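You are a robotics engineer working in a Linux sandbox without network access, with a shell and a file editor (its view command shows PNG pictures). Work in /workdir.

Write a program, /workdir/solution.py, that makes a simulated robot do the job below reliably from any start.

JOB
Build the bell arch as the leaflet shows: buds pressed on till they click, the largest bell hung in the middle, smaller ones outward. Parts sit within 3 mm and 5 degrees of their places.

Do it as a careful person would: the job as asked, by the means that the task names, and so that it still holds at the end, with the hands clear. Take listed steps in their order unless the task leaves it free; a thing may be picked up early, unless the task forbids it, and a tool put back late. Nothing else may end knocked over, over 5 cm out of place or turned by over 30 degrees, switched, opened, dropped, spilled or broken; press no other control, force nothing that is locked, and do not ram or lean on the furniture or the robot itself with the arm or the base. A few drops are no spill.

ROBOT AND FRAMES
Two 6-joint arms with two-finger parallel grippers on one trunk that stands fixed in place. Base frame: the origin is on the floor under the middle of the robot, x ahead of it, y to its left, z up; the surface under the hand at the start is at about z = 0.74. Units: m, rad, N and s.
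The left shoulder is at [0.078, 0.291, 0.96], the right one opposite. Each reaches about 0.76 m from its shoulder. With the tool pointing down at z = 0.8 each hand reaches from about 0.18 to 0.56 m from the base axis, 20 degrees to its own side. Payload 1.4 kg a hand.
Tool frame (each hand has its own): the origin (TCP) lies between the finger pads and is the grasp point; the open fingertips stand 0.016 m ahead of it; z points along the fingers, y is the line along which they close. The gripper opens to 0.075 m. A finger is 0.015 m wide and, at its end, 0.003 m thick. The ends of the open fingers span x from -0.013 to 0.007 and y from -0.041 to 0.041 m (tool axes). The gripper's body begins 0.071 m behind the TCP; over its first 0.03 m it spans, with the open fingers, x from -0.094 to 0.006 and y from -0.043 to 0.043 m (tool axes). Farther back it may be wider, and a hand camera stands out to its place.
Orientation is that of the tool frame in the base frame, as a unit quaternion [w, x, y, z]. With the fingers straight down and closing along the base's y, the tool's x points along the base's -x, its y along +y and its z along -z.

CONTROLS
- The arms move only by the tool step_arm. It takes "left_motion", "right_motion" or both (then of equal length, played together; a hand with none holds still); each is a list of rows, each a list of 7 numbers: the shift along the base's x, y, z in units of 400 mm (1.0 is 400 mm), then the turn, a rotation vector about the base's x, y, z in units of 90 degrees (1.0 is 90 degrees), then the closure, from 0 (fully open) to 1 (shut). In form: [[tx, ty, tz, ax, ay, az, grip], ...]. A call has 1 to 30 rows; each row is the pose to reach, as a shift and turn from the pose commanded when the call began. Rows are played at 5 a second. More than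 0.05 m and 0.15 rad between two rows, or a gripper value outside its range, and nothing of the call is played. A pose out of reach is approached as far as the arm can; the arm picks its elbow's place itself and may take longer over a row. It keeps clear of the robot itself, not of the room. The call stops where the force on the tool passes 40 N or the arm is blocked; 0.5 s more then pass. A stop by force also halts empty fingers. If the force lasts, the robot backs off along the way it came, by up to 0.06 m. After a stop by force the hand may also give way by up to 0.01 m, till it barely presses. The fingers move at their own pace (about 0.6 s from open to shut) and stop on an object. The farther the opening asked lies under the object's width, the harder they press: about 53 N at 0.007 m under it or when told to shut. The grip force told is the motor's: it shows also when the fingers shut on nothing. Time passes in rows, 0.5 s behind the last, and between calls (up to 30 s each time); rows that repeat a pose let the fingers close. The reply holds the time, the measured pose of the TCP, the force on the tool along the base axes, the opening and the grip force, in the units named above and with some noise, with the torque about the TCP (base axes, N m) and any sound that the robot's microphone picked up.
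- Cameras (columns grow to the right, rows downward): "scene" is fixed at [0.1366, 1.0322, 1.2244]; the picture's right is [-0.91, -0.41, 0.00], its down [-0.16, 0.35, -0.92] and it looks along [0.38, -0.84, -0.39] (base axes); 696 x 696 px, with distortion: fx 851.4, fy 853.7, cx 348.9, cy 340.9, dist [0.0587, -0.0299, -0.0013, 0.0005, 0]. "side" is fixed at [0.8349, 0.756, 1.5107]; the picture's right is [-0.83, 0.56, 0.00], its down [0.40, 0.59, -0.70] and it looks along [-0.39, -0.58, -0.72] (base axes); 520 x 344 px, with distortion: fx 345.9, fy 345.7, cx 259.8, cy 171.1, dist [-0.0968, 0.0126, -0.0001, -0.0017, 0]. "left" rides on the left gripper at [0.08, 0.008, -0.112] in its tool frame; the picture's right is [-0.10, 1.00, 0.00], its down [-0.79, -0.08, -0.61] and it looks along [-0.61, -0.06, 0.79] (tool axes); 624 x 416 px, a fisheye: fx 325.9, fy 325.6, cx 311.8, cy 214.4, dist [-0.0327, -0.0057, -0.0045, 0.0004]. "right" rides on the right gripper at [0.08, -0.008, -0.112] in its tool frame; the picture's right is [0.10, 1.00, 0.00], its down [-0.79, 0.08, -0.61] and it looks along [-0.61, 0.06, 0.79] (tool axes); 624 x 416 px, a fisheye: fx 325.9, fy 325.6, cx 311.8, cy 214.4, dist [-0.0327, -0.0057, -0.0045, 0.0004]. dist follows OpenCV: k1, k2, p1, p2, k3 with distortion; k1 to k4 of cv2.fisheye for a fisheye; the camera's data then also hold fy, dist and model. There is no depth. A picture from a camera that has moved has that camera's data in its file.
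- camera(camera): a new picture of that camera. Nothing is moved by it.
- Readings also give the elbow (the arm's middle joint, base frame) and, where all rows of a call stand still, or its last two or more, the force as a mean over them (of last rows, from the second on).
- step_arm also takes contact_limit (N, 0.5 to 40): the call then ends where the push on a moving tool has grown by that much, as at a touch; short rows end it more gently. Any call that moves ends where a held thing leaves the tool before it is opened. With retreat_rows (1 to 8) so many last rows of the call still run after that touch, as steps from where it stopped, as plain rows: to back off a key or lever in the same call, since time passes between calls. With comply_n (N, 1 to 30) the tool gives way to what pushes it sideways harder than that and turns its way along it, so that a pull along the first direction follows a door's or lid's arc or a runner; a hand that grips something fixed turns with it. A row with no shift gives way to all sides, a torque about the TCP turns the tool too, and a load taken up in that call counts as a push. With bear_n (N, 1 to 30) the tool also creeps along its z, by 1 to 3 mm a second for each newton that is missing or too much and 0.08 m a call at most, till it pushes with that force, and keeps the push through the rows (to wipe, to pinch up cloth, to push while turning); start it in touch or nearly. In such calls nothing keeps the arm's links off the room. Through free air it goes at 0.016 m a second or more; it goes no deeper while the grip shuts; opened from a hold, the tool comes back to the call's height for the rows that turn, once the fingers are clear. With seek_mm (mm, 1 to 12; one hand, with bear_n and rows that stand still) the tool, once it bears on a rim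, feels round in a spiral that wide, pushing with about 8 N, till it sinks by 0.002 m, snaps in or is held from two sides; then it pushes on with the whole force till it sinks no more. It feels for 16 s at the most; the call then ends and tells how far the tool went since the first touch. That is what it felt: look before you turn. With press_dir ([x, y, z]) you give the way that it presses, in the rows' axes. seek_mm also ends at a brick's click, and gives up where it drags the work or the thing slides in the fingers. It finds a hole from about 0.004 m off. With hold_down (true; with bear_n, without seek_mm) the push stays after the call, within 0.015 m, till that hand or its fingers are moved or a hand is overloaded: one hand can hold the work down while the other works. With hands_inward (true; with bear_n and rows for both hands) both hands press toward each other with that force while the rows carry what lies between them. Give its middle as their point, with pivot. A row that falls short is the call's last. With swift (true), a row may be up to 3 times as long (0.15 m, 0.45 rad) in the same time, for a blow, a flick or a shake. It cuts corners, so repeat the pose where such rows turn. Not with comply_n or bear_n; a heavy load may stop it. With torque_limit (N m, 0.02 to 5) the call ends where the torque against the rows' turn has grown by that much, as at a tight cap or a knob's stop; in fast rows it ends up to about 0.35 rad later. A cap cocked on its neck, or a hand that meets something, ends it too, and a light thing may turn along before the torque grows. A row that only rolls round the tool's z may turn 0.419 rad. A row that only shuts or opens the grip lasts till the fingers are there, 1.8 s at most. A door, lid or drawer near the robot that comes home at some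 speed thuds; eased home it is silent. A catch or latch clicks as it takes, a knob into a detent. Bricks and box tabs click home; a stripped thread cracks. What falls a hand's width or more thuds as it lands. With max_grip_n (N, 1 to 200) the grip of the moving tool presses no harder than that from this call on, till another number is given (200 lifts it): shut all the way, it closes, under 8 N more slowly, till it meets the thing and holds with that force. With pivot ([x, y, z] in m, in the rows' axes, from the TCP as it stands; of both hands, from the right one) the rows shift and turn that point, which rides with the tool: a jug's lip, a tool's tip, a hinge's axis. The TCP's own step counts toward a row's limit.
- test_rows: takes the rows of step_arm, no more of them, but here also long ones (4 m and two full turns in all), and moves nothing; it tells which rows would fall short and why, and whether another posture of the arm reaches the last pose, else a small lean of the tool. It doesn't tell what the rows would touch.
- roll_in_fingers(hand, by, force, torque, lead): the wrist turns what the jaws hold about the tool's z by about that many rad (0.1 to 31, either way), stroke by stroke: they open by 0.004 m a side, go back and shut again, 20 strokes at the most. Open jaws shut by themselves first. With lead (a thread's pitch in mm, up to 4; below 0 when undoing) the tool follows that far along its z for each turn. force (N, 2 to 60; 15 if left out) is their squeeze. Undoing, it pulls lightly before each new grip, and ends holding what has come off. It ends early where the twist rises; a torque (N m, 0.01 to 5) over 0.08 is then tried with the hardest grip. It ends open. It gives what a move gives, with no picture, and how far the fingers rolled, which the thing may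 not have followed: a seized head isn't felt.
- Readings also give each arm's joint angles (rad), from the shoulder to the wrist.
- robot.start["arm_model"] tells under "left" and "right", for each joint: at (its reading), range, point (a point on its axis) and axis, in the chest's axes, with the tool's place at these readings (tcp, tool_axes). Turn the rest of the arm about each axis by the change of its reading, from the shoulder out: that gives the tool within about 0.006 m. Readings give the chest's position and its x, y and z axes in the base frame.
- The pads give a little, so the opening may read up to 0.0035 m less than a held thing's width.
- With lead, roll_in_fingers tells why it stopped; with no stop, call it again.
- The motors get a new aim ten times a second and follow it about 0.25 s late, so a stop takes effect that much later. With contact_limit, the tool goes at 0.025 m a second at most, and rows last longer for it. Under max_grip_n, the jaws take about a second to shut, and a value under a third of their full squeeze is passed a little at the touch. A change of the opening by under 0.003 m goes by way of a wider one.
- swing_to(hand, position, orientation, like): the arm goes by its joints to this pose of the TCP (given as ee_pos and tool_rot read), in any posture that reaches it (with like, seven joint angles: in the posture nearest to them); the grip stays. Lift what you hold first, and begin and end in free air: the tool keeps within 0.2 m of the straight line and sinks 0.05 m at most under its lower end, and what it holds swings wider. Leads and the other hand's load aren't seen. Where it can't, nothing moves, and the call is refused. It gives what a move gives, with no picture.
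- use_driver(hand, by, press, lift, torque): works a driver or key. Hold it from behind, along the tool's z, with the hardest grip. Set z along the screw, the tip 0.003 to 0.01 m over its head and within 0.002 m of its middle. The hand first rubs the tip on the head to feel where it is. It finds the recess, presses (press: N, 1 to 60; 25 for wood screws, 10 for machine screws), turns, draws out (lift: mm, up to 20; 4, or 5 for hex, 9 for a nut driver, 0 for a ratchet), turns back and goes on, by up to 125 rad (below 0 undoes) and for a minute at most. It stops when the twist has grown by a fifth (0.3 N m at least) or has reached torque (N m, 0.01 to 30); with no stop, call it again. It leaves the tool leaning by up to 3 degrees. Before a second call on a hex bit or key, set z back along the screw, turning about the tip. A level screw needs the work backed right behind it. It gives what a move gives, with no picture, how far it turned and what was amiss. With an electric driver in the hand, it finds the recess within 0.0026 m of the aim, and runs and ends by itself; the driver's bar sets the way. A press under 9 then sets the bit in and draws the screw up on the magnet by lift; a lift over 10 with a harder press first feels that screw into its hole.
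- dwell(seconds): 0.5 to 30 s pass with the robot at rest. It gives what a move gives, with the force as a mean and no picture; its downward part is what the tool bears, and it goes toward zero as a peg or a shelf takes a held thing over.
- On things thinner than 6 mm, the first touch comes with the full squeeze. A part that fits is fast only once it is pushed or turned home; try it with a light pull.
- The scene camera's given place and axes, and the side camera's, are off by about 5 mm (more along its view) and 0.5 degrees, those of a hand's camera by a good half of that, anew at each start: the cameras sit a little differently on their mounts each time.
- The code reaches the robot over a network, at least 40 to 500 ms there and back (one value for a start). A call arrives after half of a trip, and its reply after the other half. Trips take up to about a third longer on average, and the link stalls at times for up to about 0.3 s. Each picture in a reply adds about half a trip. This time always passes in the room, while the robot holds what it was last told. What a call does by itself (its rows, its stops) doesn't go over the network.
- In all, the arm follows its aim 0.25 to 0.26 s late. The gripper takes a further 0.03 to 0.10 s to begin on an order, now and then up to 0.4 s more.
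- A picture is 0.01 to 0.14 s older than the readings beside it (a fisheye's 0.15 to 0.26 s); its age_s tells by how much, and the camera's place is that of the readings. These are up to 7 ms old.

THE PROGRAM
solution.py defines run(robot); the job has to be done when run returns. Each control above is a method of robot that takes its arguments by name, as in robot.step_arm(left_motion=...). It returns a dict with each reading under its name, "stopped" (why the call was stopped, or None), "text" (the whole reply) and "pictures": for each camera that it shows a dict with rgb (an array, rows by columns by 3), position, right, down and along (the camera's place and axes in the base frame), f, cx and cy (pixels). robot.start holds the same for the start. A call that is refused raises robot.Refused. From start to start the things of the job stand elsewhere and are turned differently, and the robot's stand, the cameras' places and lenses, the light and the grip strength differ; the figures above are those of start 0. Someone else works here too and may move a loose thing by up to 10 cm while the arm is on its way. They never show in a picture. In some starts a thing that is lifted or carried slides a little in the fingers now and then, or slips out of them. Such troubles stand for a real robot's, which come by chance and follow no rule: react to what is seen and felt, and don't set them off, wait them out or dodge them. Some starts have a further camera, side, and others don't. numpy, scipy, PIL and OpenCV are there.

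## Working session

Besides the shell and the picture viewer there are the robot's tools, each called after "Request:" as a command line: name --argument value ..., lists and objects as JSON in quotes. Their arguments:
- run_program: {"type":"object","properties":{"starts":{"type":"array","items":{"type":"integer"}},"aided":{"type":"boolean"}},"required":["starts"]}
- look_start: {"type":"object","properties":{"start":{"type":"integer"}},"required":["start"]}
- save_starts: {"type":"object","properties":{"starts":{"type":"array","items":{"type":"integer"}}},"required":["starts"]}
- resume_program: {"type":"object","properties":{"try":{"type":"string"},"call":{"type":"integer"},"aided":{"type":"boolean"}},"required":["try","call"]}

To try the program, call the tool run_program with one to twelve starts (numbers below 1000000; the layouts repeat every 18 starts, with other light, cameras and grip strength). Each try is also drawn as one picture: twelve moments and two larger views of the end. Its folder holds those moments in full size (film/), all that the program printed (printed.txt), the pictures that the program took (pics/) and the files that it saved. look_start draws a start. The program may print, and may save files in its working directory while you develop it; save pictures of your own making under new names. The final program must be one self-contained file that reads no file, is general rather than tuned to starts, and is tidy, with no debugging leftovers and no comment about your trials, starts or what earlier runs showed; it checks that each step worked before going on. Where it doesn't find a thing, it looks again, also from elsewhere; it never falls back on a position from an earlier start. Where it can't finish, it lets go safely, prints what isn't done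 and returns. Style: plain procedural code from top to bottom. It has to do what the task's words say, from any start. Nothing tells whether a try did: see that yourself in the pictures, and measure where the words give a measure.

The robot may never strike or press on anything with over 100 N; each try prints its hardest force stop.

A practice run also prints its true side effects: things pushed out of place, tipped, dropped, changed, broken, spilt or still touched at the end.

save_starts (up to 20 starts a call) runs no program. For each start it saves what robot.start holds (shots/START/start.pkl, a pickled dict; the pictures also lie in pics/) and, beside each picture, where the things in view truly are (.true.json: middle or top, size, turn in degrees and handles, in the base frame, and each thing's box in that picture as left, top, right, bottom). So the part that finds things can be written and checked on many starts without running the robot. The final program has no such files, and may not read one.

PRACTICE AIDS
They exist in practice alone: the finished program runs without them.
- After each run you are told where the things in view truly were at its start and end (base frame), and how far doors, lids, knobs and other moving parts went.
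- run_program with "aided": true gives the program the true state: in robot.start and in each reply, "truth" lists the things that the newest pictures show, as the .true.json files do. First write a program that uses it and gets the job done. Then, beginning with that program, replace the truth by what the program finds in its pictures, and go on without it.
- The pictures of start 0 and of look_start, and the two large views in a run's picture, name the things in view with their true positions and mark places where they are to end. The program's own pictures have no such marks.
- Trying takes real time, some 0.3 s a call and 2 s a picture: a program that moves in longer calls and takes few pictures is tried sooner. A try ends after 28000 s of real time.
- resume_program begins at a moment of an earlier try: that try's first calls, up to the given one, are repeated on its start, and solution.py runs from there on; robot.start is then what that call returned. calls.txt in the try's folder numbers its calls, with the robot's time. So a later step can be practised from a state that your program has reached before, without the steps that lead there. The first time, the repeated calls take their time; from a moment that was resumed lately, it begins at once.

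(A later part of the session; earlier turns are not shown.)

```bash
cd /workdir && cat src/70_plan.py src/75_search.py
```

```text
# ---------------------------------------------------------------- choosing grips and places

def blocks_of(kind):
    """Boxes and cylinders (middle, half sizes; in mm) that enclose a thing."""
    if kind in BELLS:
        radius, height = BELLS[kind]
        body = height - BELL_HEAD
        return [((0, 0, 0.1 * body), (radius, 0.1 * body)), ((0, 0, 0.35 * body), (0.83 * radius, 0.15 * body)),
                ((0, 0, 0.7 * body), (0.7 * radius, 0.2 * body)), ((0, 0, height - 13), (2, 11.3, 13))]
    return {"post": [((0, 0, 10), (7, 10)), ((0, 0, 82), (14.5, 63)), ((0, 0, 162), (5, 17))],
            "bud": [((0, 0, 14), (11, 14)), ((0, 0, 34), (6, 7))],
            "plinth": [((0, 0, 6.5), (50, 195, 6.5)), ((0, 0, 24), (44, 188, 11))],
            "lintel": [((0, 0, 11), (11, 185, 11)), ((6, 0, 33), (4, 134, 11)), ((6, 0, 52), (4, 30, 11))]
            + [((-30, k * HOOK_PITCH, 12.5), (20, 2, 5)) for k in range(-3, 4)],
            "leaflet": [((20, 0, 149), (20, LEAFLET[0] / 2, 149))]}[kind]


def solids_of(thing):
    """A thing's blocks, grown by a margin that is wider round what topples easily."""
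    T = thing.T @ frame(turn(1, np.arctan2(LEAFLET[1], LEAFLET[2]))) if thing.kind == "leaflet" else thing.T
    shaky = thing.kind == "post" and not thing.placed and T[2, 2] > 0.5
    margin = 0.008 if shaky else 0.004 if thing.kind == "leaflet" else 0.0 if thing.placed or thing.kind == "plinth" else 0.002
    return [solid(T, np.array(middle) * MM, np.array(half) * MM, margin) for middle, half in blocks_of(thing.kind)]


def ground_solids(job):
    blocks = [((0, 0, -9), (FELT_HALF[0] + 5, FELT_HALF[1] + 5, 9))]
    for x, y, length, width, height in (RIB, (*CUP[:3], *CUP[2:4])):
        blocks += [((x, side * y, height / 2), (length / 2, width / 2, height / 2)) for side in (-1, 1)]
    return ([solid(job.board, np.array(middle) * MM, np.array(half) * MM) for middle, half in blocks]
            + [solid(frame(), (0.6, 0, TABLE_TOP - 0.05), (0.6, 1.5, 0.05))])


def obstacles(job, arm, *ignored):
    return fixed_solids(arm.hand) + [part for thing in others(job, *ignored) for part in solids_of(thing)]


def new_grip(name, point, widths, tilt, headings, cost, depth=9.0, force=200.0):
    """A way to hold a thing: tool poses in its frame, all alike by the thing's symmetry."""
    R = tool_axes(np.array(headings) * DEG, tilt * DEG)
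    return SimpleNamespace(name=name, tilt=tilt, widths=np.array(widths) * MM, gap=(widths[1] + 15) * MM, cost=cost, force=force,
                           point=np.array(point) * MM, poses=frame(R, (point - R @ (-1.0, 0, depth)) * MM))


def grips_of(kind):
    round_about, sideways = np.arange(0, 360, 10), [*range(-135, -35, 7), *range(44, 150, 7)]
    if kind == "post":
        return ([new_grip("pin", (0, 0, 160), (6, 13), tilt, round_about, abs(tilt - 15) / 120 + 0.3 * (tilt < -20))
                 for tilt in (-65, -58, -52, -47, -43, -30, -15, 0, 10, 20, 27, 40, 50)]
                + [new_grip("belly", (0, 0, 48), (21, 31), tilt, round_about, 0.7, 10.0) for tilt in sideways])
    if kind == "bud":
        return ([new_grip("base", (0, 0, 13.5), (17, 25), tilt, round_about, abs(tilt - 30) / 100, 9.5) for tilt in range(-20, 60, 10)]
                + [new_grip("side", (0, 0, 10), (17, 25), tilt, round_about, 0.6, 11.0) for tilt in sideways])
    if kind == "lintel":
        return ([new_grip("crest", (6.3, 0, 45), (4, 11), tilt, [heading], 0.1 + abs(tilt) / 200, 5)
                 for heading in (90, -90) for tilt in (-15, 0, 15, 30)]
                + [new_grip("hooks", (-35, side * HOOK_PITCH / 2, 11), (43, 50), tilt, [heading], abs(tilt - best) / 100)
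                   for side in (-1, 1) for heading, best, tilts in ((0, 35, (20, 28, 35, 42, 50)), (180, 10, (0, 8, 16, 24))) for tilt in tilts])
    radius, height = BELLS[kind]
    ring, body = height - RING_RADIUS - RING_WIRE, height - BELL_HEAD
    return ([new_grip("ring", (0, 0, ring), (18, 26), tilt, (0, 180), abs(tilt - 35) / 150, 7, 20.0) for tilt in range(-20, 50, 10)]
            + [new_grip("skirt", (0, 0, 0.5 * body), (1.3 * radius - 3, 2 * radius + 3), tilt, (heading, heading + 180),
                        0.55 + abs(wrap(heading, 180)) / 300, 11.5, 20.0)
               for tilt in [-20, 0, 15, 30] + sideways for heading in range(0, 180, 15)])


def clear_of_palm(grip, shape):
    """Whether a thing held like this stays clear of the gripper's body."""
    points = apply(inverse(grip.poses[0]), shape["skin"])
    return (np.linalg.norm(points[:, None] - HAND_BALLS[:, :3], axis=-1) - HAND_BALLS[:, 3]).min() > 0.005


def usable_grips(shapes):
    return {kind: [grip for grip in grips_of(kind) if clear_of_palm(grip, shapes[kind])] for kind in STEPS}


def rate(job, arm, ways, openings, solids):
    """A mark for each row of tool poses: higher with more room for the joints and the hand, -inf where it will not do."""
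    q = solve_joints(arm.base, ways)
    joints = joint_room(arm, q).min(1)
    marks = 0.5 * np.minimum(joints / 0.25, 1) - 0.1 * np.abs(q[..., 4:]).sum(2).max(1) - 2 * np.maximum(STRETCHED - q[:, 0, 2], 0)
    valid, least = np.flatnonzero(joints > 0.03), np.full(len(ways), 0.012)
    for stage in range(ways.shape[1]):
        centres, radii = arm_balls(arm, q[valid, stage], openings[valid])
        above = gaps(centres, radii - 0.003 * (radii < 0.0037), ground_solids(job)) > 0.001
        valid, centres = valid[above], centres[above]
        as_read = arm_balls(SimpleNamespace(base=arm_base(arm.hand)), q[valid, stage] - arm.offsets, openings[valid])
        least[valid] = np.min([least[valid], gaps(centres, radii, solids), gaps(*as_read, fixed_solids(arm.hand)) - 0.006], 0)
        valid = valid[least[valid] > 0.001]
    marks = np.where(np.isin(np.arange(len(ways)), valid), marks + least / 0.012, -np.inf)
    for hand, T in job.refused:
        if hand == arm.hand:
            marks -= 0.6 * (np.abs(ways[:, 0] - T)[:, :3].max(1) @ (1, 1, 1, 10) < 0.7)
    return marks


def best_of(job, marks_of, tools):
    """The best mark that either arm has for any of these tool poses, with that arm and pose."""
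    options = [(marks.max(), arm, tools[np.argmax(marks)]) for arm in job.arms.values() for marks in [marks_of(arm)]]
    return max(options, key=lambda option: option[0])


def backed(T, by=0.045):
    return T @ frame(p=(0, 0, -by))


def new_spot(T, approach, pitches=(0,), pivot=(0.0, 0.0, 0.0), **more):
    """Where a thing lies or is to go, the shifts that it comes by, and how far it may be pitched about pivot when let go."""
    return SimpleNamespace(**dict(dict(T=T, approach=np.array(approach), pitches=pitches, pivot=pivot, goal=False, cost=0.0), **more))


def pitched(job, kind, spot, tools, pitch):
    """Tool poses turned about their own y through the spot's pivot; a thing set down like that keeps its height."""
    pivot = apply(spot.T, spot.pivot)
    R = rotation(tools[:, :3, 1] * pitch * DEG)
    lift = 0.0 if spot.goal else job.shapes[kind]["spots"][:, 0].max() * abs(np.sin(pitch * DEG))
    return frame(R @ tools[:, :3, :3], pivot + lift * UP + (R @ (tools[:, :3, 3] - pivot)[..., None])[..., 0])


def in_sight(arm, tools, point):
    """The angle by which a point lies inside the picture of the hand's camera, for an array of tool poses."""
    x, y, z = ((inverse(tools) @ np.r_[point, 1])[:, :3] - arm.mount[:3, 3]).T
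    return np.minimum(25 * DEG - np.abs(np.arctan2(-x, z) - 26 * DEG), 45 * DEG - np.arctan2(np.abs(y), z))


def choices(job, thing, spot):
    """For each hand and grip in turn: the risk of using it at this spot, and the best tool pose and pitch."""
    grips = job.grips[thing.kind]
    owner = np.concatenate([[k] * len(grip.poses) for k, grip in enumerate(grips)] * len(spot.pitches))
    plain = spot.T @ np.concatenate([grip.poses for grip in grips])
    tools, pitches = np.concatenate([pitched(job, thing.kind, spot, plain, pitch) for pitch in spot.pitches]), np.repeat(spot.pitches, len(plain))
    names, openings, costs = (np.array([getattr(grip, key) for grip in grips])[owner] for key in ("name", "gap", "cost"))
    found = SimpleNamespace(spot=spot, risks=np.full(2 * len(grips), np.inf), tools=np.zeros((2 * len(grips), 4, 4)), pitches=np.zeros(2 * len(grips)))
    upright = (tools[:, 2, 2] < -0.45) & (np.abs(tools[:, 2, 1]) < 0.45)
    for first, arm in zip((0, len(grips)), job.arms.values()):
        sight = in_sight(arm, tools, apply(spot.T, spot.pivot))
        useful = (names != "crest") & (sight > 0) if spot.goal else upright
        for name in set(names[useful]):
            some = np.flatnonzero(useful & (names == name))
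            own = solids_of(SimpleNamespace(kind="lintel", T=spot.T, placed=True))[:3] if name == "hooks" else []
            ways = np.stack([tools[some], backed(tools[some])] + [shifted(tools[some], by) for by in spot.approach], 1)
            marks = rate(job, arm, ways, openings[some], obstacles(job, arm, thing) + own) - np.abs(pitches[some]) / 60 - spot.cost - costs[some]
            marks -= spot.goal * np.maximum(0.4 - 3 * sight[some], 0)
            order = np.argsort(marks)[np.isfinite(np.sort(marks))]
            keys = first + owner[some[order]]
            found.risks[keys], found.tools[keys], found.pitches[keys] = np.exp(-2 * marks[order]), tools[some[order]], pitches[some[order]]
    return found


def lying_at(T):
    """The spot from which a thing is lifted: straight up, or a little toward the robot if it does not stand."""
    return new_spot(T, [0.035 * UP - 0.012 * X_AXIS * (T[2, 2] < 0.9)])


def add_rim_grips(job, bell):
    """For a lying bell that the usual grips can hardly reach: add the best pinches on its rim, a little askew if need be."""
    if choices(job, bell, lying_at(bell.T)).risks.min() < 1.5:
        return
    R = np.array([tool_axes(yaw * DEG, tilt * DEG, roll * DEG) for yaw in range(-90, 91, 4) for tilt in range(20, 62, 2) for roll in range(-35, 36, 7)])
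    R, radius = R[np.abs(R[:, :, 1] @ bell.T[:3, 2]) < 0.35], BELLS[bell.kind][0]
    tools = frame(R, apply(bell.T, 0.004 * UP) + 0.002 * UP - R @ (-0.001, 0, 0.0115))
    ways = np.stack([tools, backed(tools), shifted(tools, lying_at(bell.T).approach[0])], 1)
    for arm in job.arms.values():
        marks = rate(job, arm, ways, np.full(len(R), (2 * radius + 18) * MM), obstacles(job, arm, bell)) - 2 * np.abs(R[:, :, 1] @ bell.T[:3, 2])
        for k in np.argsort(-marks)[:min(np.isfinite(marks).sum(), 4)]:
            grip = new_grip("rim", (0, 0, 4), (1.5 * radius, 2 * radius + 3), 0, [0], 0.7, force=20.0)
            grip.poses = frame(turn(2, [0, np.pi])) @ inverse(bell.T) @ tools[k]
            job.grips[bell.kind].append(grip)


def in_socket(plinth, slot):
    return plinth @ frame(p=np.array([SOCKET_X, slot * SPAN, 35 - ENTRY["post"]]) * MM)


def places_of(job, kind):
    """The places of this kind of part in the arch, by their slots."""
    plinth = things_of(job, "plinth")[0].T
    shoulders = {post.slot: apply(post.T, SHOULDER * MM * UP) for post in things_of(job, "post") if post.placed}
    if kind == "post":
        spots = [new_spot(in_socket(plinth, slot), [0.026 * UP, 0.05 * UP], slot=slot) for slot in (-1, 1)]
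    elif kind == "lintel":
        span = shoulders[1] - shoulders[-1]
        axes = np.array([unit(np.cross(span, UP)), unit(span), np.cross(unit(np.cross(span, UP)), unit(span))]).T
        spots = [new_spot(frame(axes, shoulders[-1] + span / 2), [0.047 * UP], slot=0)]
    elif kind == "bud":
        spots = [new_spot(frame(plinth[:3, :3], shoulders[slot] + BAR[1] * MM * UP), [0.027 * UP], slot=slot) for slot in (-1, 1)]
    else:
        lintel, ring = things_of(job, "lintel")[0].T, (BELLS[kind][1] - 2 * RING_WIRE) * MM * UP
        axes, number = turn(2, yaw_of(lintel)), list(BELLS).index(kind)
        spots = [new_spot(frame(axes, apply(lintel, np.array([HOOK[2][0], slot * HOOK_PITCH, HUNG_RING]) * MM) - ring),
                          np.array([(0, 0, 4), (-4, 0, 9.5), (-23, 0, 11.4)]) * MM @ axes.T, (0, -12, 12, -24, 24, -34, 34), ring, slot=slot)
                 for slot in sorted({-number, number})]
    return {spot.slot: SimpleNamespace(**dict(vars(spot), goal=True)) for spot in spots}


def goals_of(job, kind):
    taken = [thing.slot for thing in things_of(job, kind) if thing.placed]
    return [spot for slot, spot in places_of(job, kind).items() if slot not in taken]


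def resting_spots(job, thing, near):
    """Free places on the felt or the plinth to put a thing down, those in the open and close to near first."""
    kind, skin = thing.kind, job.shapes[thing.kind]["skin"]
    plinth = things_of(job, "plinth")[0]
    places = [apply(job.board, (x, y, 0)) for x in np.arange(-0.12, 0.13, 0.04) for y in np.arange(-0.39, 0.4, 0.06)]
    places += [apply(plinth.T, (x, y, 0.035)) for x in (-0.022, 0.0) for y in (-0.1, -0.05, 0, 0.05, 0.1) if not job.reserved]
    if kind == "lintel":
        turns = [turn(2, yaw_of(plinth.T) + (yaw + flip) * DEG) for yaw in (0, 22, -22) for flip in (0, 180)]
    else:
        standing = range(0, 180, 30) if kind in BELLS else [0]
        lying = turn(1, (105 if kind in BELLS else 90) * DEG)
        rolled = turn(2, np.arctan2(thing.T[2, 1], -thing.T[2, 0]) * (kind in BELLS and abs(thing.T[2, 1]) > 0.5))
        turns = [turn(2, yaw * DEG) for yaw in standing] + [turn(2, yaw * DEG) @ lying @ rolled for yaw in range(0, 360, 30)]
    tipped = np.array([0, -0.4, 0.4, -0.75, 0.75, -1, 1]) * STEADY_TILT.get(kind, 0)
    around = [part for other in others(job, thing, plinth) for part in solids_of(other)] + fixed_solids("left") + job.reserved
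    room = gaps(np.array(places)[:, None] + 0.02 * UP, 0.0, around + solids_of(plinth), 0.08)
    for k in np.argsort(np.linalg.norm((places - near)[:, :2], axis=1) - 3 * room):
        place = places[k]
        solids = around + ground_solids(job)[1:-1] + solids_of(plinth) * bool(place[2] < FELT_TOP + 0.01)
        for R in turns:
            T = frame(R, place - R @ (MIDDLE[kind] * MM * UP) * [1, 1, 0] - (skin @ R[2]).min() * UP)
            points, stands = apply(T, skin), R[2, 2] > 0.9
            low = points[(points[:, 2] < place[2] + 0.002) & (np.linalg.norm(points - place, axis=1) < 0.07)]
            level = np.all(np.abs(ground_height(job, low) - place[2]) < 0.005) and np.all(on_board(job, low, -0.012 if stands else -0.04))
            raised = points + np.maximum(place[2] + 0.008 - points[:, 2:], 0) * UP
            if level and (stands or place[2] < FELT_TOP + 0.01) and gaps(raised[None], 0.0, solids)[0] > 0.006:
                yield new_spot(shifted(T, 0.001 * UP), [0.025 * UP], np.unique(tipped * stands), cost=0.7 * (kind == "post") if stands else 0.2)


def safest_move(job, thing, take, goals, stops):
    """The first pick and place of the least risky way to a goal. stops lists the choices to leave and to retake at each resting place."""
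    leaves = goals + [leave for leave, _ in stops]
    risks = np.array([leave.risks + 0.1 * np.linalg.norm((leave.spot.T - thing.T)[:3, 3]) for leave in leaves])
    retakes = np.array([retake.risks + 0.04 + 0.05 * thing.moves for _, retake in stops]).reshape(-1, risks.shape[1])
    after = np.r_[np.zeros(len(goals)), np.full(len(stops), np.inf)]
    for _ in range(4):
        after[len(goals):] = (retakes + (risks + after[:, None]).min(0)).min(1)
    total = take.risks + risks + after[:, None] + 100 * job.early * (after[:, None] == 0)
    place, key = np.unravel_index(np.argmin(total), total.shape)
    hand, number = divmod(key, len(job.grips[thing.kind]))
    return SimpleNamespace(thing=thing, hand=HANDS[hand], grip=job.grips[thing.kind][number], take=take.tools[key], spot=leaves[place].spot,
                           leave=leaves[place].tools[key], pitch=leaves[place].pitches[key], risk=total[place, key])


def plan_route(job, thing, take, goals):
    """Weigh more and more resting places till a way is safe enough. Returns its first move, or None."""
    stops, move = [], safest_move(job, thing, take, goals, [])
    for spot in resting_spots(job, thing, 0.6 * goals[0].spot.T[:3, 3] + 0.4 * thing.T[:3, 3]):
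        if move.risk < 0.45 + 0.005 * len(stops) or len(stops) > 500 or np.isinf(take.risks.min()):
            break
        stops.append((choices(job, thing, spot), choices(job, thing, lying_at(spot.T))))
        move = safest_move(job, thing, take, goals, stops)
    return move if move.risk < 100 else None


def plan_move(job, kind):
    """The next pick and place on the way of a part of this kind into the arch, or None."""
    options = [(thing, choices(job, thing, lying_at(thing.T)), [choices(job, thing, spot) for spot in goals_of(job, kind)])
               for thing in things_of(job, kind) if not thing.placed]
    options.sort(key=lambda option: safest_move(job, *option, []).risk)
    return next(filter(None, (plan_route(job, *option) for option in options)), None)


def when_due(job, kind):
    """The job with the arch added as it will stand when this kind of part is next."""
    future = SimpleNamespace(**dict(vars(job), early=True, reserved=solids_of(things_of(job, "plinth")[0])))
    for earlier in STEPS[:STEPS.index(kind)]:
        future.things = [SimpleNamespace(kind=earlier, T=spot.T, placed=True, slot=spot.slot) for spot in goals_of(future, earlier)] + future.things
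    return future


def plan_fetch(job):
    """A move that brings out early a part that the arch would shut in, or None."""
    for thing in (thing for thing in job.things if thing.kind in STEPS[2:] and not thing.placed and thing.moves < 2):
        future = when_due(job, thing.kind)
        take, later = (choices(world, thing, lying_at(thing.T)) for world in (job, future))
        if later.risks.min() > take.risks.min() + 0.25:
            move = plan_route(future, thing, take, [choices(future, thing, spot) for spot in goals_of(future, thing.kind)])
            if move:
                return move
    return None


# ---------------------------------------------------------------- getting about, and searching

SURVEY = {"left": [(0.27, 0.20, 1.0, -15, 0), (0.45, 0.27, 0.99, -65, 8), (0.42, 0.36, 0.99, 0, 32), (0.40, 0.45, 0.99, 75, 10),
                   (0.36, 0.54, 0.99, -30, 10), (0.27, 0.44, 1.0, 10, 0), (0.22, 0.57, 0.99, 25, 0)],
          "right": [(0.27, -0.07, 0.99, 15, 0), (0.39, -0.08, 0.99, 75, 12), (0.42, -0.16, 0.99, 10, 30), (0.44, -0.22, 0.99, -60, 12),
                    (0.43, -0.40, 0.99, 55, 8), (0.28, -0.24, 1.0, -10, 0), (0.26, -0.4, 1.0, -5, 0)]}


def load_of(job, arm):
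    if arm.held is None:
        return None
    skin = apply(arm.grasp, job.shapes[arm.held.kind]["skin"])
    return np.c_[skin, np.full(len(skin), 0.002)]


def travel(job, arm, T):
    """Take the tool to T on a clear way."""
    goal = solve_joints(arm.base, T)
    if joint_room(arm, goal) < 0:
        return False
    other = other_arm(job, arm)
    centres, radii = arm_balls(other, posture(other)[None], other.opening)
    solids = (obstacles(job, arm, arm.held) + ground_solids(job)
              + [solid(frame(), centre, (0, 0), radius + 0.015) for centre, radius in zip(centres[0], radii) if radius > 0.011])
    corners = plan_path(arm, posture(arm), goal, solids, max(arm.opening, arm.asked), load_of(job, arm))
    return corners is not None and play(job, arm, timed(arm, corners, 1.0 if arm.held is None else 0.6) + [goal])


def park(job, arm):
    T = frame(tool_axes(SIDE[arm.hand] * 45 * DEG, 15 * DEG), (0.22, SIDE[arm.hand] * 0.49, 1.02))
    return np.linalg.norm((pose(arm) - T)[:3, 3]) < 0.03 or travel(job, arm, T)


def survey(job):
    """Pictures of the whole table from high enough to pass over everything."""
    views = []
    for hand in HANDS:
        arm = job.arms[hand]
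        for x, y, z, yaw, tilt in SURVEY[hand]:
            q = solve_joints(arm_base(hand), frame(tool_axes(yaw * DEG, tilt * DEG), (x, y, z)))
            play(job, arm, timed(arm, [posture(arm), q]) + [q])
            views.append(take_view(job, arm))
    return views


def look_at(job, point, earlier, distance=0.27):
    """A new picture of a point, from where nothing hides it and unlike the earlier ones; None if there is no such place."""
    R = np.array([tool_axes(yaw * DEG, tilt * DEG) for yaw in range(-105, 106, 15) for tilt in (-15, 0, 15, 30, 45)])
    rays, options = [unit(view["T"][:3, 3] - point) for view in earlier], []
    for arm in job.arms.values():
        tools = np.concatenate([frame(R, point - R @ (arm.mount[:3, 3] + far * unit((-forward, 0, 1))))
                                for far in (distance, 1.25 * distance, 1.6 * distance) for forward in (0.3, 0.55)])
        eyes = (tools @ arm.mount)[:, :3, 3]
        solids = obstacles(job, arm)
        marks = rate(job, arm, np.stack([tools, shifted(tools, -0.03 * UP)], 1), np.full(len(tools), FULL_OPENING), solids)
        sight = point + unit(eyes - point)[:, None] * np.arange(0.05, distance, 0.008)[:, None]
        marks -= (gaps(sight, 0.0, solids) < 0.01) + 3 * np.linalg.norm(eyes - point, axis=1) + 0.3 * np.linalg.norm(tools[:, :3, 3] - pose(arm)[:3, 3], axis=1)
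        marks -= 3 * np.max([np.maximum(unit(eyes - point) @ ray, 0.7) for ray in rays] + [np.full(len(eyes), 0.7)], 0)
        marks[tools[:, 2, 3] < job.safe_height] = -np.inf
        options += [(marks[k], arm, tools[k]) for k in np.argsort(-marks)[:3] if np.isfinite(marks[k])]
    for _, arm, T in sorted(options, key=lambda option: -option[0]):
        arm.asked = FULL_OPENING
        if park(job, other_arm(job, arm)) and travel(job, arm, T):
            return take_view(job, arm)
    return None


def search(job, kind, near=None):
    """Look for a missing thing of this kind: round the place where it was last, then all over the table."""
    job.safe_height = 1.0 if "plinth" in missing(job) else 0.975 if "post" in missing(job) else 0.86
    rounds = [] if near is None else [[near] * 2, [near + 0.09 * way for way in circle(1, 4)[0]]]
    rounds += [[apply(job.board, (x, y, 0)) for x in (-0.1, 0.2)] for y in (0, 0.2, -0.2, 0.4, -0.4, 0.55, -0.55)] * 2
    views, count = [], len(things_of(job, kind))
    for points in rounds:
        for point in points:
            view = look_at(job, np.r_[point[:2], FELT_TOP + 0.01], views[-4:])
            views += [view] if view else []
        find_things(job, views[-6:])
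        if len(things_of(job, kind)) > count:
            break
    job.safe_height = 0.86
    return len(things_of(job, kind)) > count


def lose(job, thing):
    """Forget where a thing is, and search for it."""
    job.things = others(job, thing)
    return search(job, thing.kind, middle_of(thing))
```

```bash
cd /workdir && cat src/80_skills.py
```

```text
# ---------------------------------------------------------------- keeping things in sight

def refit(job, thing, views, shift=0.004):
    """Fit a loose thing anew where it is believed to lie. False if it is not there."""
    if thing.kind in ("plinth", "lintel"):
        found = match_shape(job, thing, thing.T, views, [shift, shift, 0.0015, 0.01, 0.02, 0.02], (14, 7, 4, 2), 150, 4.0)
    else:
        found = settled_match(job, thing, thing.T, views, shift, (14, 7, 4, 2), 150)
        found = turn_ring(job, thing, found, views) if thing.kind in BELLS and found["match"] > 0.25 and len(views) == 1 else found
        unturned = match_shape(job, thing, thing.T, views, np.minimum(resting_spread(thing.T, shift), 0.02), (14, 7, 4, 2), 150)
        found = unturned if thing.T[2, 2] < 0.9 and unturned["match"] > found["match"] - 0.08 else found
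    if found["match"] < 0.3 or found["count"] < 25:
        return False
    flipped = thing.kind in BELLS and thing.T[:3, 1] @ found["T"][:3, 1] < 0
    thing.T, thing.match = found["T"] @ frame(turn(2, np.pi * flipped)), found["match"]
    return True


def holds(arm):
    return arm.opening > arm.least_opening


def fit_held(job, arm, view):
    """Update where the held thing sits in the fingers, allowing for a slip. False if it is neither there nor screened."""
    thing, back, first = arm.held, inverse(arm.mount), arm.first_grasp
    pivot = inverse(first)[:3, 3]
    targets = [(view, job.shapes[thing.kind], screens(job, view, thing))]
    spin = 0.15 * np.abs(first[:3, 2]) * (thing.kind in BELLS)
    tries = []
    for slack, reaches in ((1, (6, 4, 2, 2)), (3, (14, 7, 3, 2)), (8, (36, 16, 8, 4, 2))):
        spread = np.r_[0.0006 * slack, 0.0005, 0.0006 * slack, np.array([0.02, 0.03 * slack, 0.02]) + spin]
        found = fit(targets, lambda x: [back @ nudged(first, x, pivot)], spread, reaches=reaches, guesses=100 * slack)
        tries.append(dict(found, match=found["match"] - 0.04 * (slack > 1), slipped=slack > 1))
    found = best_match(tries)
    if not holds(arm) or found["match"] < 0.27 or tries[0]["count"] < 30:
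        return holds(arm) and tries[0]["count"] < 30
    arm.grasp = nudged(first, found["x"], pivot)
    arm.first_grasp = arm.grasp if found["slipped"] else first
    thing.T, thing.match = pose(arm) @ arm.grasp, found["match"]
    return True


def arch_parts(job, *kinds):
    return [thing for thing in job.things if (thing.placed or thing.kind == "plinth") and thing.kind in (kinds or KIT)]


def fit_body(job, view, body, riders, point, spread, searches=((1, (10, 6, 3, 2)), (4, (32, 12, 6, 3, 2)))):
    """Fit some things as one body that turns about this point, and move its riders along. False if it is not seen there."""
    centre, back = frame(p=point), inverse(view["T"])
    targets = [(view, job.shapes[thing.kind], screens(job, view, thing)) for thing in body]

    def change(x):
        return nudged(centre, x) @ inverse(centre)

    tries = [fit(targets, lambda x: back @ change(x) @ np.array([thing.T for thing in body]), slack * np.array(spread),
                 reaches=reaches, guesses=150 * slack) for slack, reaches in searches]
    found = tries[-1] if tries[-1]["match"] > tries[0]["match"] + 0.04 else tries[0]
    if found["match"] < 0.33 or found["count"] < 40:
        return False
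    for thing in riders:
        thing.T, thing.match = change(found["x"]) @ thing.T, found["match"]
    return True


def fit_support(job, view, kind, point):
    """Update the pose of what a part of this kind is to sit on. The posts have some play, and the lintel may lean."""
    if kind in BELLS:
        return fit_body(job, view, arch_parts(job, "lintel"), arch_parts(job, "lintel", "bud", *BELLS), point,
                        [0.002, 0.002, 0.0015, 0.006, 0.02, 0.008])
    plinth, posts = things_of(job, "plinth")[0], arch_parts(job, "post")
    for post in posts:
        post.T = in_socket(plinth.T, post.slot)
    if not fit_body(job, view, arch_parts(job, "plinth", "post", "lintel"), arch_parts(job), point, [0.002, 0.002, 0.001, 0.004, 0.004, 0.008]):
        return False
    for post in posts * (kind != "post"):
        fit_body(job, view, [post], [post], post.T[:3, 3], [0.0003, 0.0003, 1e-5, 1e-4, 1e-4, 1e-4], [(1, (3, 2))])
    return True


def seated(job, thing, view):
    """Whether the picture shows a part at its place in the arch."""
    if not fit_support(job, view, thing.kind, middle_of(thing)):
        return False
    spot = places_of(job, thing.kind)[thing.slot]
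    thing.T = spot.T
    spread = [0.003, 0.003, 0.002, 0.2, 0.2, 0.2] if thing.kind in BELLS else [0.0015] * 3 + [0.01] * 3
    found = match_shape(job, thing, spot.T, [view], spread, (12, 6, 3, 2), 200)
    miss = misfit(spot.T, found["T"], spot.pivot)
    print("  check", thing.kind, round(found["match"], 2), found["count"], miss[:3] * 1000, miss[3:] / DEG)
    return found["match"] > 0.33 and found["count"] > 30 and np.linalg.norm(miss[:2]) < 0.009 and abs(miss[2]) < 0.005


def confirm(job, thing, views):
    """Whether one of the last views, or else of three new ones, shows a part at its place."""
    if any(seated(job, thing, view) for view in views[:-3:-1] if in_picture(view, pixels_of(view, middle_of(thing)))):
        return True
    for _ in range(3):
        views += filter(None, [look_at(job, middle_of(thing), views[-3:], 0.22)])
        if views and seated(job, thing, views[-1]):
            return True
    return False


# ---------------------------------------------------------------- taking and leaving

def let_go(job, arm, wider=0.014):
    """Open the fingers and draw them back."""
    if arm.held is not None:
        arm.held.T = pose(arm) @ arm.grasp
    arm.held = None
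    set_fingers(job, arm, min(arm.opening + wider, FULL_OPENING), max_grip_n=200)
    glide(job, arm, backed(pose(arm)), 0.012)


def lookout(job, arm, thing, tool):
    """A pose above the grip from which the thing can be seen with the fingers well clear of it."""
    tools = np.array([shifted(backed(tool, back), rise * UP) for back, rise in ((0.07, 0.01), (0.06, 0.0), (0.045, 0.0))])
    marks = rate(job, arm, tools[:, None], np.full(len(tools), arm.asked), obstacles(job, arm, thing))
    return tools[np.argmax(np.minimum(marks, 0.8))]


def take(job, move):
    """Close the fingers on a thing. False if that has to be planned anew."""
    arm, thing, grip = job.arms[move.hand], move.thing, move.grip
    planned, arm.asked = thing.T, grip.gap
    if not (park(job, other_arm(job, arm)) and travel(job, arm, lookout(job, arm, thing, move.take))):
        job.refused.append((move.hand, move.take))
        return False
    views, local = [], inverse(planned) @ move.take
    for shift, back in ((0.004, 0.03), (0.002, 0.012)):
        views.append(take_view(job, arm))
        if not refit(job, thing, views, shift):
            glide(job, arm, backed(pose(arm), 0.03), 0.012)
            job.refused.append((move.hand, move.take))
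            lose(job, thing)
            return False
        change = misfit(planned, thing.T, grip.point)
        if len(views) == 1 and (np.linalg.norm(change[:3]) > 0.008 or np.linalg.norm(change[3:]) > 0.25):
            return False
        glide(job, arm, backed(thing.T @ local, back), 0.01)
        settle(job, arm, backed(thing.T @ local, back), 0.003)
    if glide(job, arm, thing.T @ local):
        settle(job, arm, thing.T @ local, 0.0012)
        set_fingers(job, arm, 0.0, max_grip_n=grip.force)
    print("  take", misfit(pose(arm), thing.T @ local)[:3] * 1000, round(arm.opening * 1000, 1), round(thing.match, 2))
    move.origin, move.take = thing.T, pose(arm)
    if not grip.widths[0] < arm.opening + 0.001 < grip.widths[1]:
        let_go(job, arm, grip.gap - arm.opening)
        job.refused.append((move.hand, move.take))
        return False
    grasp = inverse(pose(arm)) @ thing.T
    arm.held, arm.grasp, arm.least_opening = thing, shifted(grasp, (0, -apply(grasp, grip.point)[1], 0)), 0.5 * grip.widths[0] - 0.001
    arm.first_grasp, thing.moves = arm.grasp, thing.moves + 1
    return True


def spot_now(job, move):
    return places_of(job, move.thing.kind)[move.spot.slot] if move.spot.goal else move.spot


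def key_points(arm, spot):
    """The points of the held thing that have to be exact, in the tool's frame."""
    return apply(arm.grasp, [SPAN * MM * Y_AXIS, -SPAN * MM * Y_AXIS] if arm.held.kind == "lintel" else [spot.pivot])


def aim_for(job, arm, move):
    """The tool's pose in which the held thing is at its spot."""
    kind, spot = move.thing.kind, spot_now(job, move)
    tool = spot.T @ inverse(move.spot.T) @ move.leave
    held = tool @ arm.grasp
    if kind == "lintel":
        tool = spot.T @ inverse(arm.grasp)
    elif kind in BELLS and spot.goal:
        tool = frame(turn(2, 0.6 * wrap(np.arctan2(*(spot.T[:3, :2].T @ held[:3, 1])), np.pi))) @ tool
    elif not move.pitch:
        tool = frame(rotation(np.cross(held[:3, 2], spot.T[:3, 2]))) @ tool
    tool = shifted(tool, apply(spot.T, spot.pivot) - apply(tool @ arm.grasp, spot.pivot))
    skin = job.shapes[kind]["spots"]
    return shifted(tool, (not spot.goal) * (apply(spot.T, skin)[:, 2].min() - apply(tool @ arm.grasp, skin)[:, 2].min()) * UP)


def line_up(job, arm, move, by, tolerance, hover=None):
    """Bring the held thing to its goal shifted by so much, going by pictures of both. Returns the tool's aim, or None."""
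    tool = shifted(aim_for(job, arm, move), by)
    for _ in range(3):
        settle(job, arm, tool, max(tolerance, 0.001), key_points(arm, move.spot), hover)
        view, spot = take_view(job, arm), spot_now(job, move)
        if not (fit_held(job, arm, view) and fit_support(job, view, arm.held.kind, apply(spot.T, spot.pivot))):
            return None
        before, tool = tool, shifted(aim_for(job, arm, move), by)
        if joint_room(arm, solve_joints(arm.base, tool)) < 0:
            return None
        if max(np.linalg.norm(misfit(before, tool, point)[:3]) for point in key_points(arm, move.spot)) < max(0.003, 2 * tolerance):
            break
    settle(job, arm, tool, tolerance, key_points(arm, move.spot), hover)
    return tool if holds(arm) else None


def enter(job, arm, tool, points):
    """Lower the held part from over the pose where it begins to enter till it is well in. False if it catches."""
    depth, slack = (0.012, 0.005) if arm.held.kind == "lintel" else (0.007, 0.003)
    for _ in range(3):
        sink(job, arm, points.mean(0), max(height_over(arm, tool, points.mean(0)[None]) + depth, 0.002))
        if height_over(arm, tool, points) < slack - depth:
            return True
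    return False


def clicked(arm):
    """Whether a click was heard, and no pop after it."""
    return max(arm.heard.rfind("snap"), arm.heard.rfind("click")) > arm.heard.rfind("pop")


def push_home(job, arm, tool, points):
    """Push a part that has entered down to its seat; a bud has to click. False if it sticks on the way."""
    height = height_over(arm, tool, points)
    if arm.held.kind == "bud":
        for _ in range(6):
            if not clicked(arm):
                sink(job, arm, points[0], max(height_over(arm, tool, points), 0) + 0.004)
        return clicked(arm)
    for _ in range(5):
        glide(job, arm, shifted(tool, max(height - 0.014, -0.004) * UP), 0.004, touching=True)
        before, height = height, height_over(arm, tool, points)
        print("  home", round(height * 1000, 1), misfit(pose(arm), tool, points.mean(0))[:3] * 1000, arm.force)
        if before < 0.01 and height < 0.002 or height > before - 0.002:
            break
    return height < 0.008


def lower_onto(job, arm, move):
    """Lower the held part into its hole or onto its pins. Where it catches, lift it and try beside."""
    entry = ENTRY[arm.held.kind] * MM
    if line_up(job, arm, move, move.spot.approach[-1], 0.003) is None:
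        return False
    for ahead, aside in ((0, 0), (-1, 0), (1, 0), (0, 0), (0, 1), (0, -1), (-2, 0), (2, 0), (1, 1), (-1, -1), (1, -1), (-1, 1)):
        across = unit(pose(arm)[:3, 1] * [1, 1, 0])
        beside = 0.001 * aside * across + 0.0012 * ahead * np.cross(across, UP)
        tool = line_up(job, arm, move, entry * UP + beside, 0.0003, 0.007)
        if tool is None:
            return False
        points, arm.heard = key_points(arm, move.spot), ""
        entered = enter(job, arm, tool, points)
        print("  lower", ahead, aside, entered, misfit(pose(arm), tool, points.mean(0))[:3] * 1000, arm.force, arm.heard.split())
        if entered and push_home(job, arm, shifted(tool, -entry * UP), points) and (clicked(arm) or is_down(job, arm, move)):
            return True
        glide(job, arm, shifted(tool, 0.007 * UP), 0.005)
    return False


def is_down(job, arm, move):
    """Whether a picture agrees that the held part has gone down, rather than having slid up in the fingers."""
    view, spot = take_view(job, arm), spot_now(job, move)
    if holds(arm) and fit_held(job, arm, view):
        fit_support(job, view, arm.held.kind, spot.T[:3, 3])
    height = height_over(arm, spot_now(job, move).T @ inverse(arm.grasp), key_points(arm, spot))
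    print("  down", round(height * 1000, 1))
    return height < (0.007 if arm.held.kind == "lintel" else 0.01)


def hang(job, arm, move):
    """Pass the held bell's ring over the hook's tip and down into its dip. Where a picture does not show it there, go back and try anew."""
    for _ in range(3):
        low, high, start = spot_now(job, move).approach
        tool = line_up(job, arm, move, start, 0.0015)
        if tool is None:
            return False
        for by in (start + high) / 2 - start, high - start, low - start:
            glide(job, arm, shifted(tool, by), 0.005)
            settle(job, arm, shifted(tool, by), 0.002, key_points(arm, move.spot))
        view = take_view(job, arm)
        fit_held(job, arm, view)
        fit_support(job, view, arm.held.kind, middle_of(arm.held))
        ahead, aside, above = apply(inverse(spot_now(job, move).T) @ pose(arm) @ arm.grasp, move.spot.pivot) - move.spot.pivot
        print("  hang", np.array([ahead, aside, above]) * 1000)
        if holds(arm) and ahead > -0.005 and abs(aside) < 0.006 and -0.004 < above < 0.012:
            return True
        for by in high - start, 0 * start:
            glide(job, arm, shifted(tool, by), 0.005)
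    return False


def set_down(job, arm, move):
    """Put the held thing at a resting place and see how it has settled. False if it did not get there."""
    if not travel(job, arm, shifted(aim_for(job, arm, move), 0.025 * UP)):
        return False
    fit_held(job, arm, take_view(job, arm))
    tool = aim_for(job, arm, move)
    glide(job, arm, shifted(tool, 0.008 * UP))
    settle(job, arm, shifted(tool, 0.008 * UP), 0.003, [TCP, arm.grasp[:3, 3]])
    if not holds(arm):
        return False
    glide(job, arm, shifted(tool, -0.003 * UP), 0.004)
    let_go(job, arm, move.grip.gap - arm.opening)
    move.thing.T = shifted(move.spot.T, (middle_of(move.thing) - apply(move.spot.T, MIDDLE[move.thing.kind] * MM * UP)) * [1, 1, 0] * (not move.pitch))
    if not refit(job, move.thing, [take_view(job, arm)], 0.006):
        lose(job, move.thing)
    return True


def put_in(job, arm, move):
    """Bring the held part into the arch and let it go there. False if it is still in the hand or was lost on the way."""
    thing, start = move.thing, move.spot.approach[-1]
    if not (travel(job, arm, shifted(aim_for(job, arm, move), start)) and (hang if thing.kind in BELLS else lower_onto)(job, arm, move)):
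        return False
    let_go(job, arm, 0.012)
    thing.T, thing.slot = spot_now(job, move).T, move.spot.slot
    if confirm(job, thing, [take_view(job, arm)]):
        thing.placed = thing.kind != "bud" or clicked(arm)
    else:
        lose(job, thing)
    return True


def find_arch(job):
    """Look at the plinth anew. If it has been moved, search for it and take the parts on it along."""
    plinth = things_of(job, "plinth")[0]
    view = look_at(job, middle_of(plinth), [])
    if view is None or fit_support(job, view, "post", middle_of(plinth)):
        return
    if not lose(job, plinth):
        job.things.append(plinth)
    for thing in arch_parts(job, *STEPS):
        thing.T = things_of(job, "plinth")[0].T @ inverse(plinth.T) @ thing.T


def do_move(job, move):
    """One pick and place. A thing that cannot be left as planned goes back to where it lay."""
    arm, thing = job.arms[move.hand], move.thing
    if not take(job, move):
        return
    glide(job, arm, shifted(pose(arm), lying_at(thing.T).approach[0]))
    if fit_held(job, arm, take_view(job, arm)) and (put_in if move.spot.goal else set_down)(job, arm, move):
        return
    set_fingers(job, arm, 0.0)
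    print("  failed", arm.opening, arm.heard.split())
    back = SimpleNamespace(**dict(vars(move), spot=new_spot(move.origin, []), leave=move.take, pitch=0))
    if holds(arm):
        job.refused.append((move.hand, move.leave))
    if not any(holds(arm) and set_down(job, arm, back) for _ in range(2)):
        let_go(job, arm, 0.03)
        lose(job, thing)
    if move.spot.goal:
        find_arch(job)


# ---------------------------------------------------------------- setting the arch upright

CREST_CLEAR, TIP_BACK = 0.024, 0.013


def upright_lintel(plinth, x=(0.0, 0.0, 0.0)):
    """The lintel's pose over the plinth when the arch leans, twists and sways by so much."""
    return (plinth @ frame(turn(1, x[0]) @ turn(2, x[1]), np.array([SOCKET_X, 0, 35]) * MM)
            @ frame(p=(0, x[2], (SHOULDER - ENTRY["post"]) * MM)))


def fit_lean(job, view):
    """Update the plinth and what stands on it. Returns how far the lintel lies off its place."""
    plinth, lintel, back = things_of(job, "plinth")[0], things_of(job, "lintel")[0], inverse(view["T"])

    def place(x):
        return np.array([nudged(plinth.T, x), upright_lintel(nudged(plinth.T, x), x[6:])])

    found = fit([(view, job.shapes[thing.kind], screens(job, view, thing)) for thing in (plinth, lintel)], lambda x: back @ place(x),
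                [0.003, 0.003, 0.002, 0.005, 0.005, 0.008, 0.03, 0.01, 0.001], reaches=(20, 10, 5, 3, 2), guesses=400)
    if found["match"] > 0.33:
        change = place(found["x"])[1] @ inverse(lintel.T)
        for thing in arch_parts(job, "lintel", "bud", *BELLS):
            thing.T = change @ thing.T
        plinth.T = place(found["x"])[0]
    print("  lean", round(found["match"], 2), found["x"][6:] * [1 / DEG, 1 / DEG, 1000], found["doubt"][6] / DEG)
    return (lintel.T - upright_lintel(plinth.T))[:3, 3]


def crest_push(job):
    """The mark, arm and tool pose (in the plinth's frame) that are best for touching the upright crest with the shut fingertips."""
    plinth = things_of(job, "plinth")[0]
    R = plinth.T[:3, :3].T @ np.array([tool_axes(yaw * DEG, tilt * DEG) for yaw in range(-60, 61, 10) for tilt in range(0, 46, 5)])
    tips = np.vstack([job.shapes[finger]["spots"] for finger in ("finger_a", "finger_b")]) @ R.transpose(0, 2, 1)
    lowest = tips[..., 2].min(1)
    foremost = np.where(tips[..., 2] < lowest[:, None] + 0.018, tips[..., 0], -1).max(1)
    local = upright_lintel(frame()) @ frame(R, np.array([CREST_X[0], 18, 37]) * MM - np.c_[foremost, 0.016 * R[:, 1, 2], lowest])
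    ways = np.stack([plinth.T @ shifted(local, by) for by in (TIP_BACK * X_AXIS, -CREST_CLEAR * X_AXIS, 0.03 * UP - CREST_CLEAR * X_AXIS)], 1)
    solids = obstacles(job, job.arms["left"], *things_of(job, "lintel"))
    return best_of(job, lambda arm: rate(job, arm, ways, np.zeros(len(R)), solids) - np.abs(R[:, 0, 1]) + 0.5 * R[:, 0, 2], local)


def straighten(job):
    """Tip the arch back as far as its play allows and ease it forward again: so its pegs come to bear on the backs of their holes."""
    plinth, (mark, arm, local) = things_of(job, "plinth")[0], crest_push(job)
    arm.asked = 0.0
    print("  crest", mark, arm.hand, local[:3, 2])
    if np.isinf(mark) or not (park(job, other_arm(job, arm)) and travel(job, arm, plinth.T @ shifted(local, 0.03 * UP - CREST_CLEAR * X_AXIS))):
        return
    fit_lean(job, take_view(job, arm))
    clear, back = (plinth.T @ shifted(local, by * X_AXIS) for by in (-CREST_CLEAR, TIP_BACK))
    glide(job, arm, clear)
    settle(job, arm, clear, 0.002)
    for step in (0.002, 0.002, 0.001):
        glide(job, arm, back, step, touching=True)
    print("  pushed", misfit(pose(arm), back)[:3] * 1000, arm.force)
    fit_lean(job, take_view(job, arm))
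    glide(job, arm, clear, 0.0008)
    glide(job, arm, backed(clear), 0.012)


def set_upright(job):
    """The posts have play in their sockets, so the bells' weight can leave the arch leaning. True once it stands straight."""
    plinth = things_of(job, "plinth")[0]
    for _ in range(3):
        straighten(job)
        view = look_at(job, apply(plinth.T, 0.11 * UP), [], 0.3)
        lean = fit_lean(job, view) @ plinth.T[:3, 0] if view else 0.0
        if abs(lean) < 0.002:
            break
    return abs(lean) < 0.003
```

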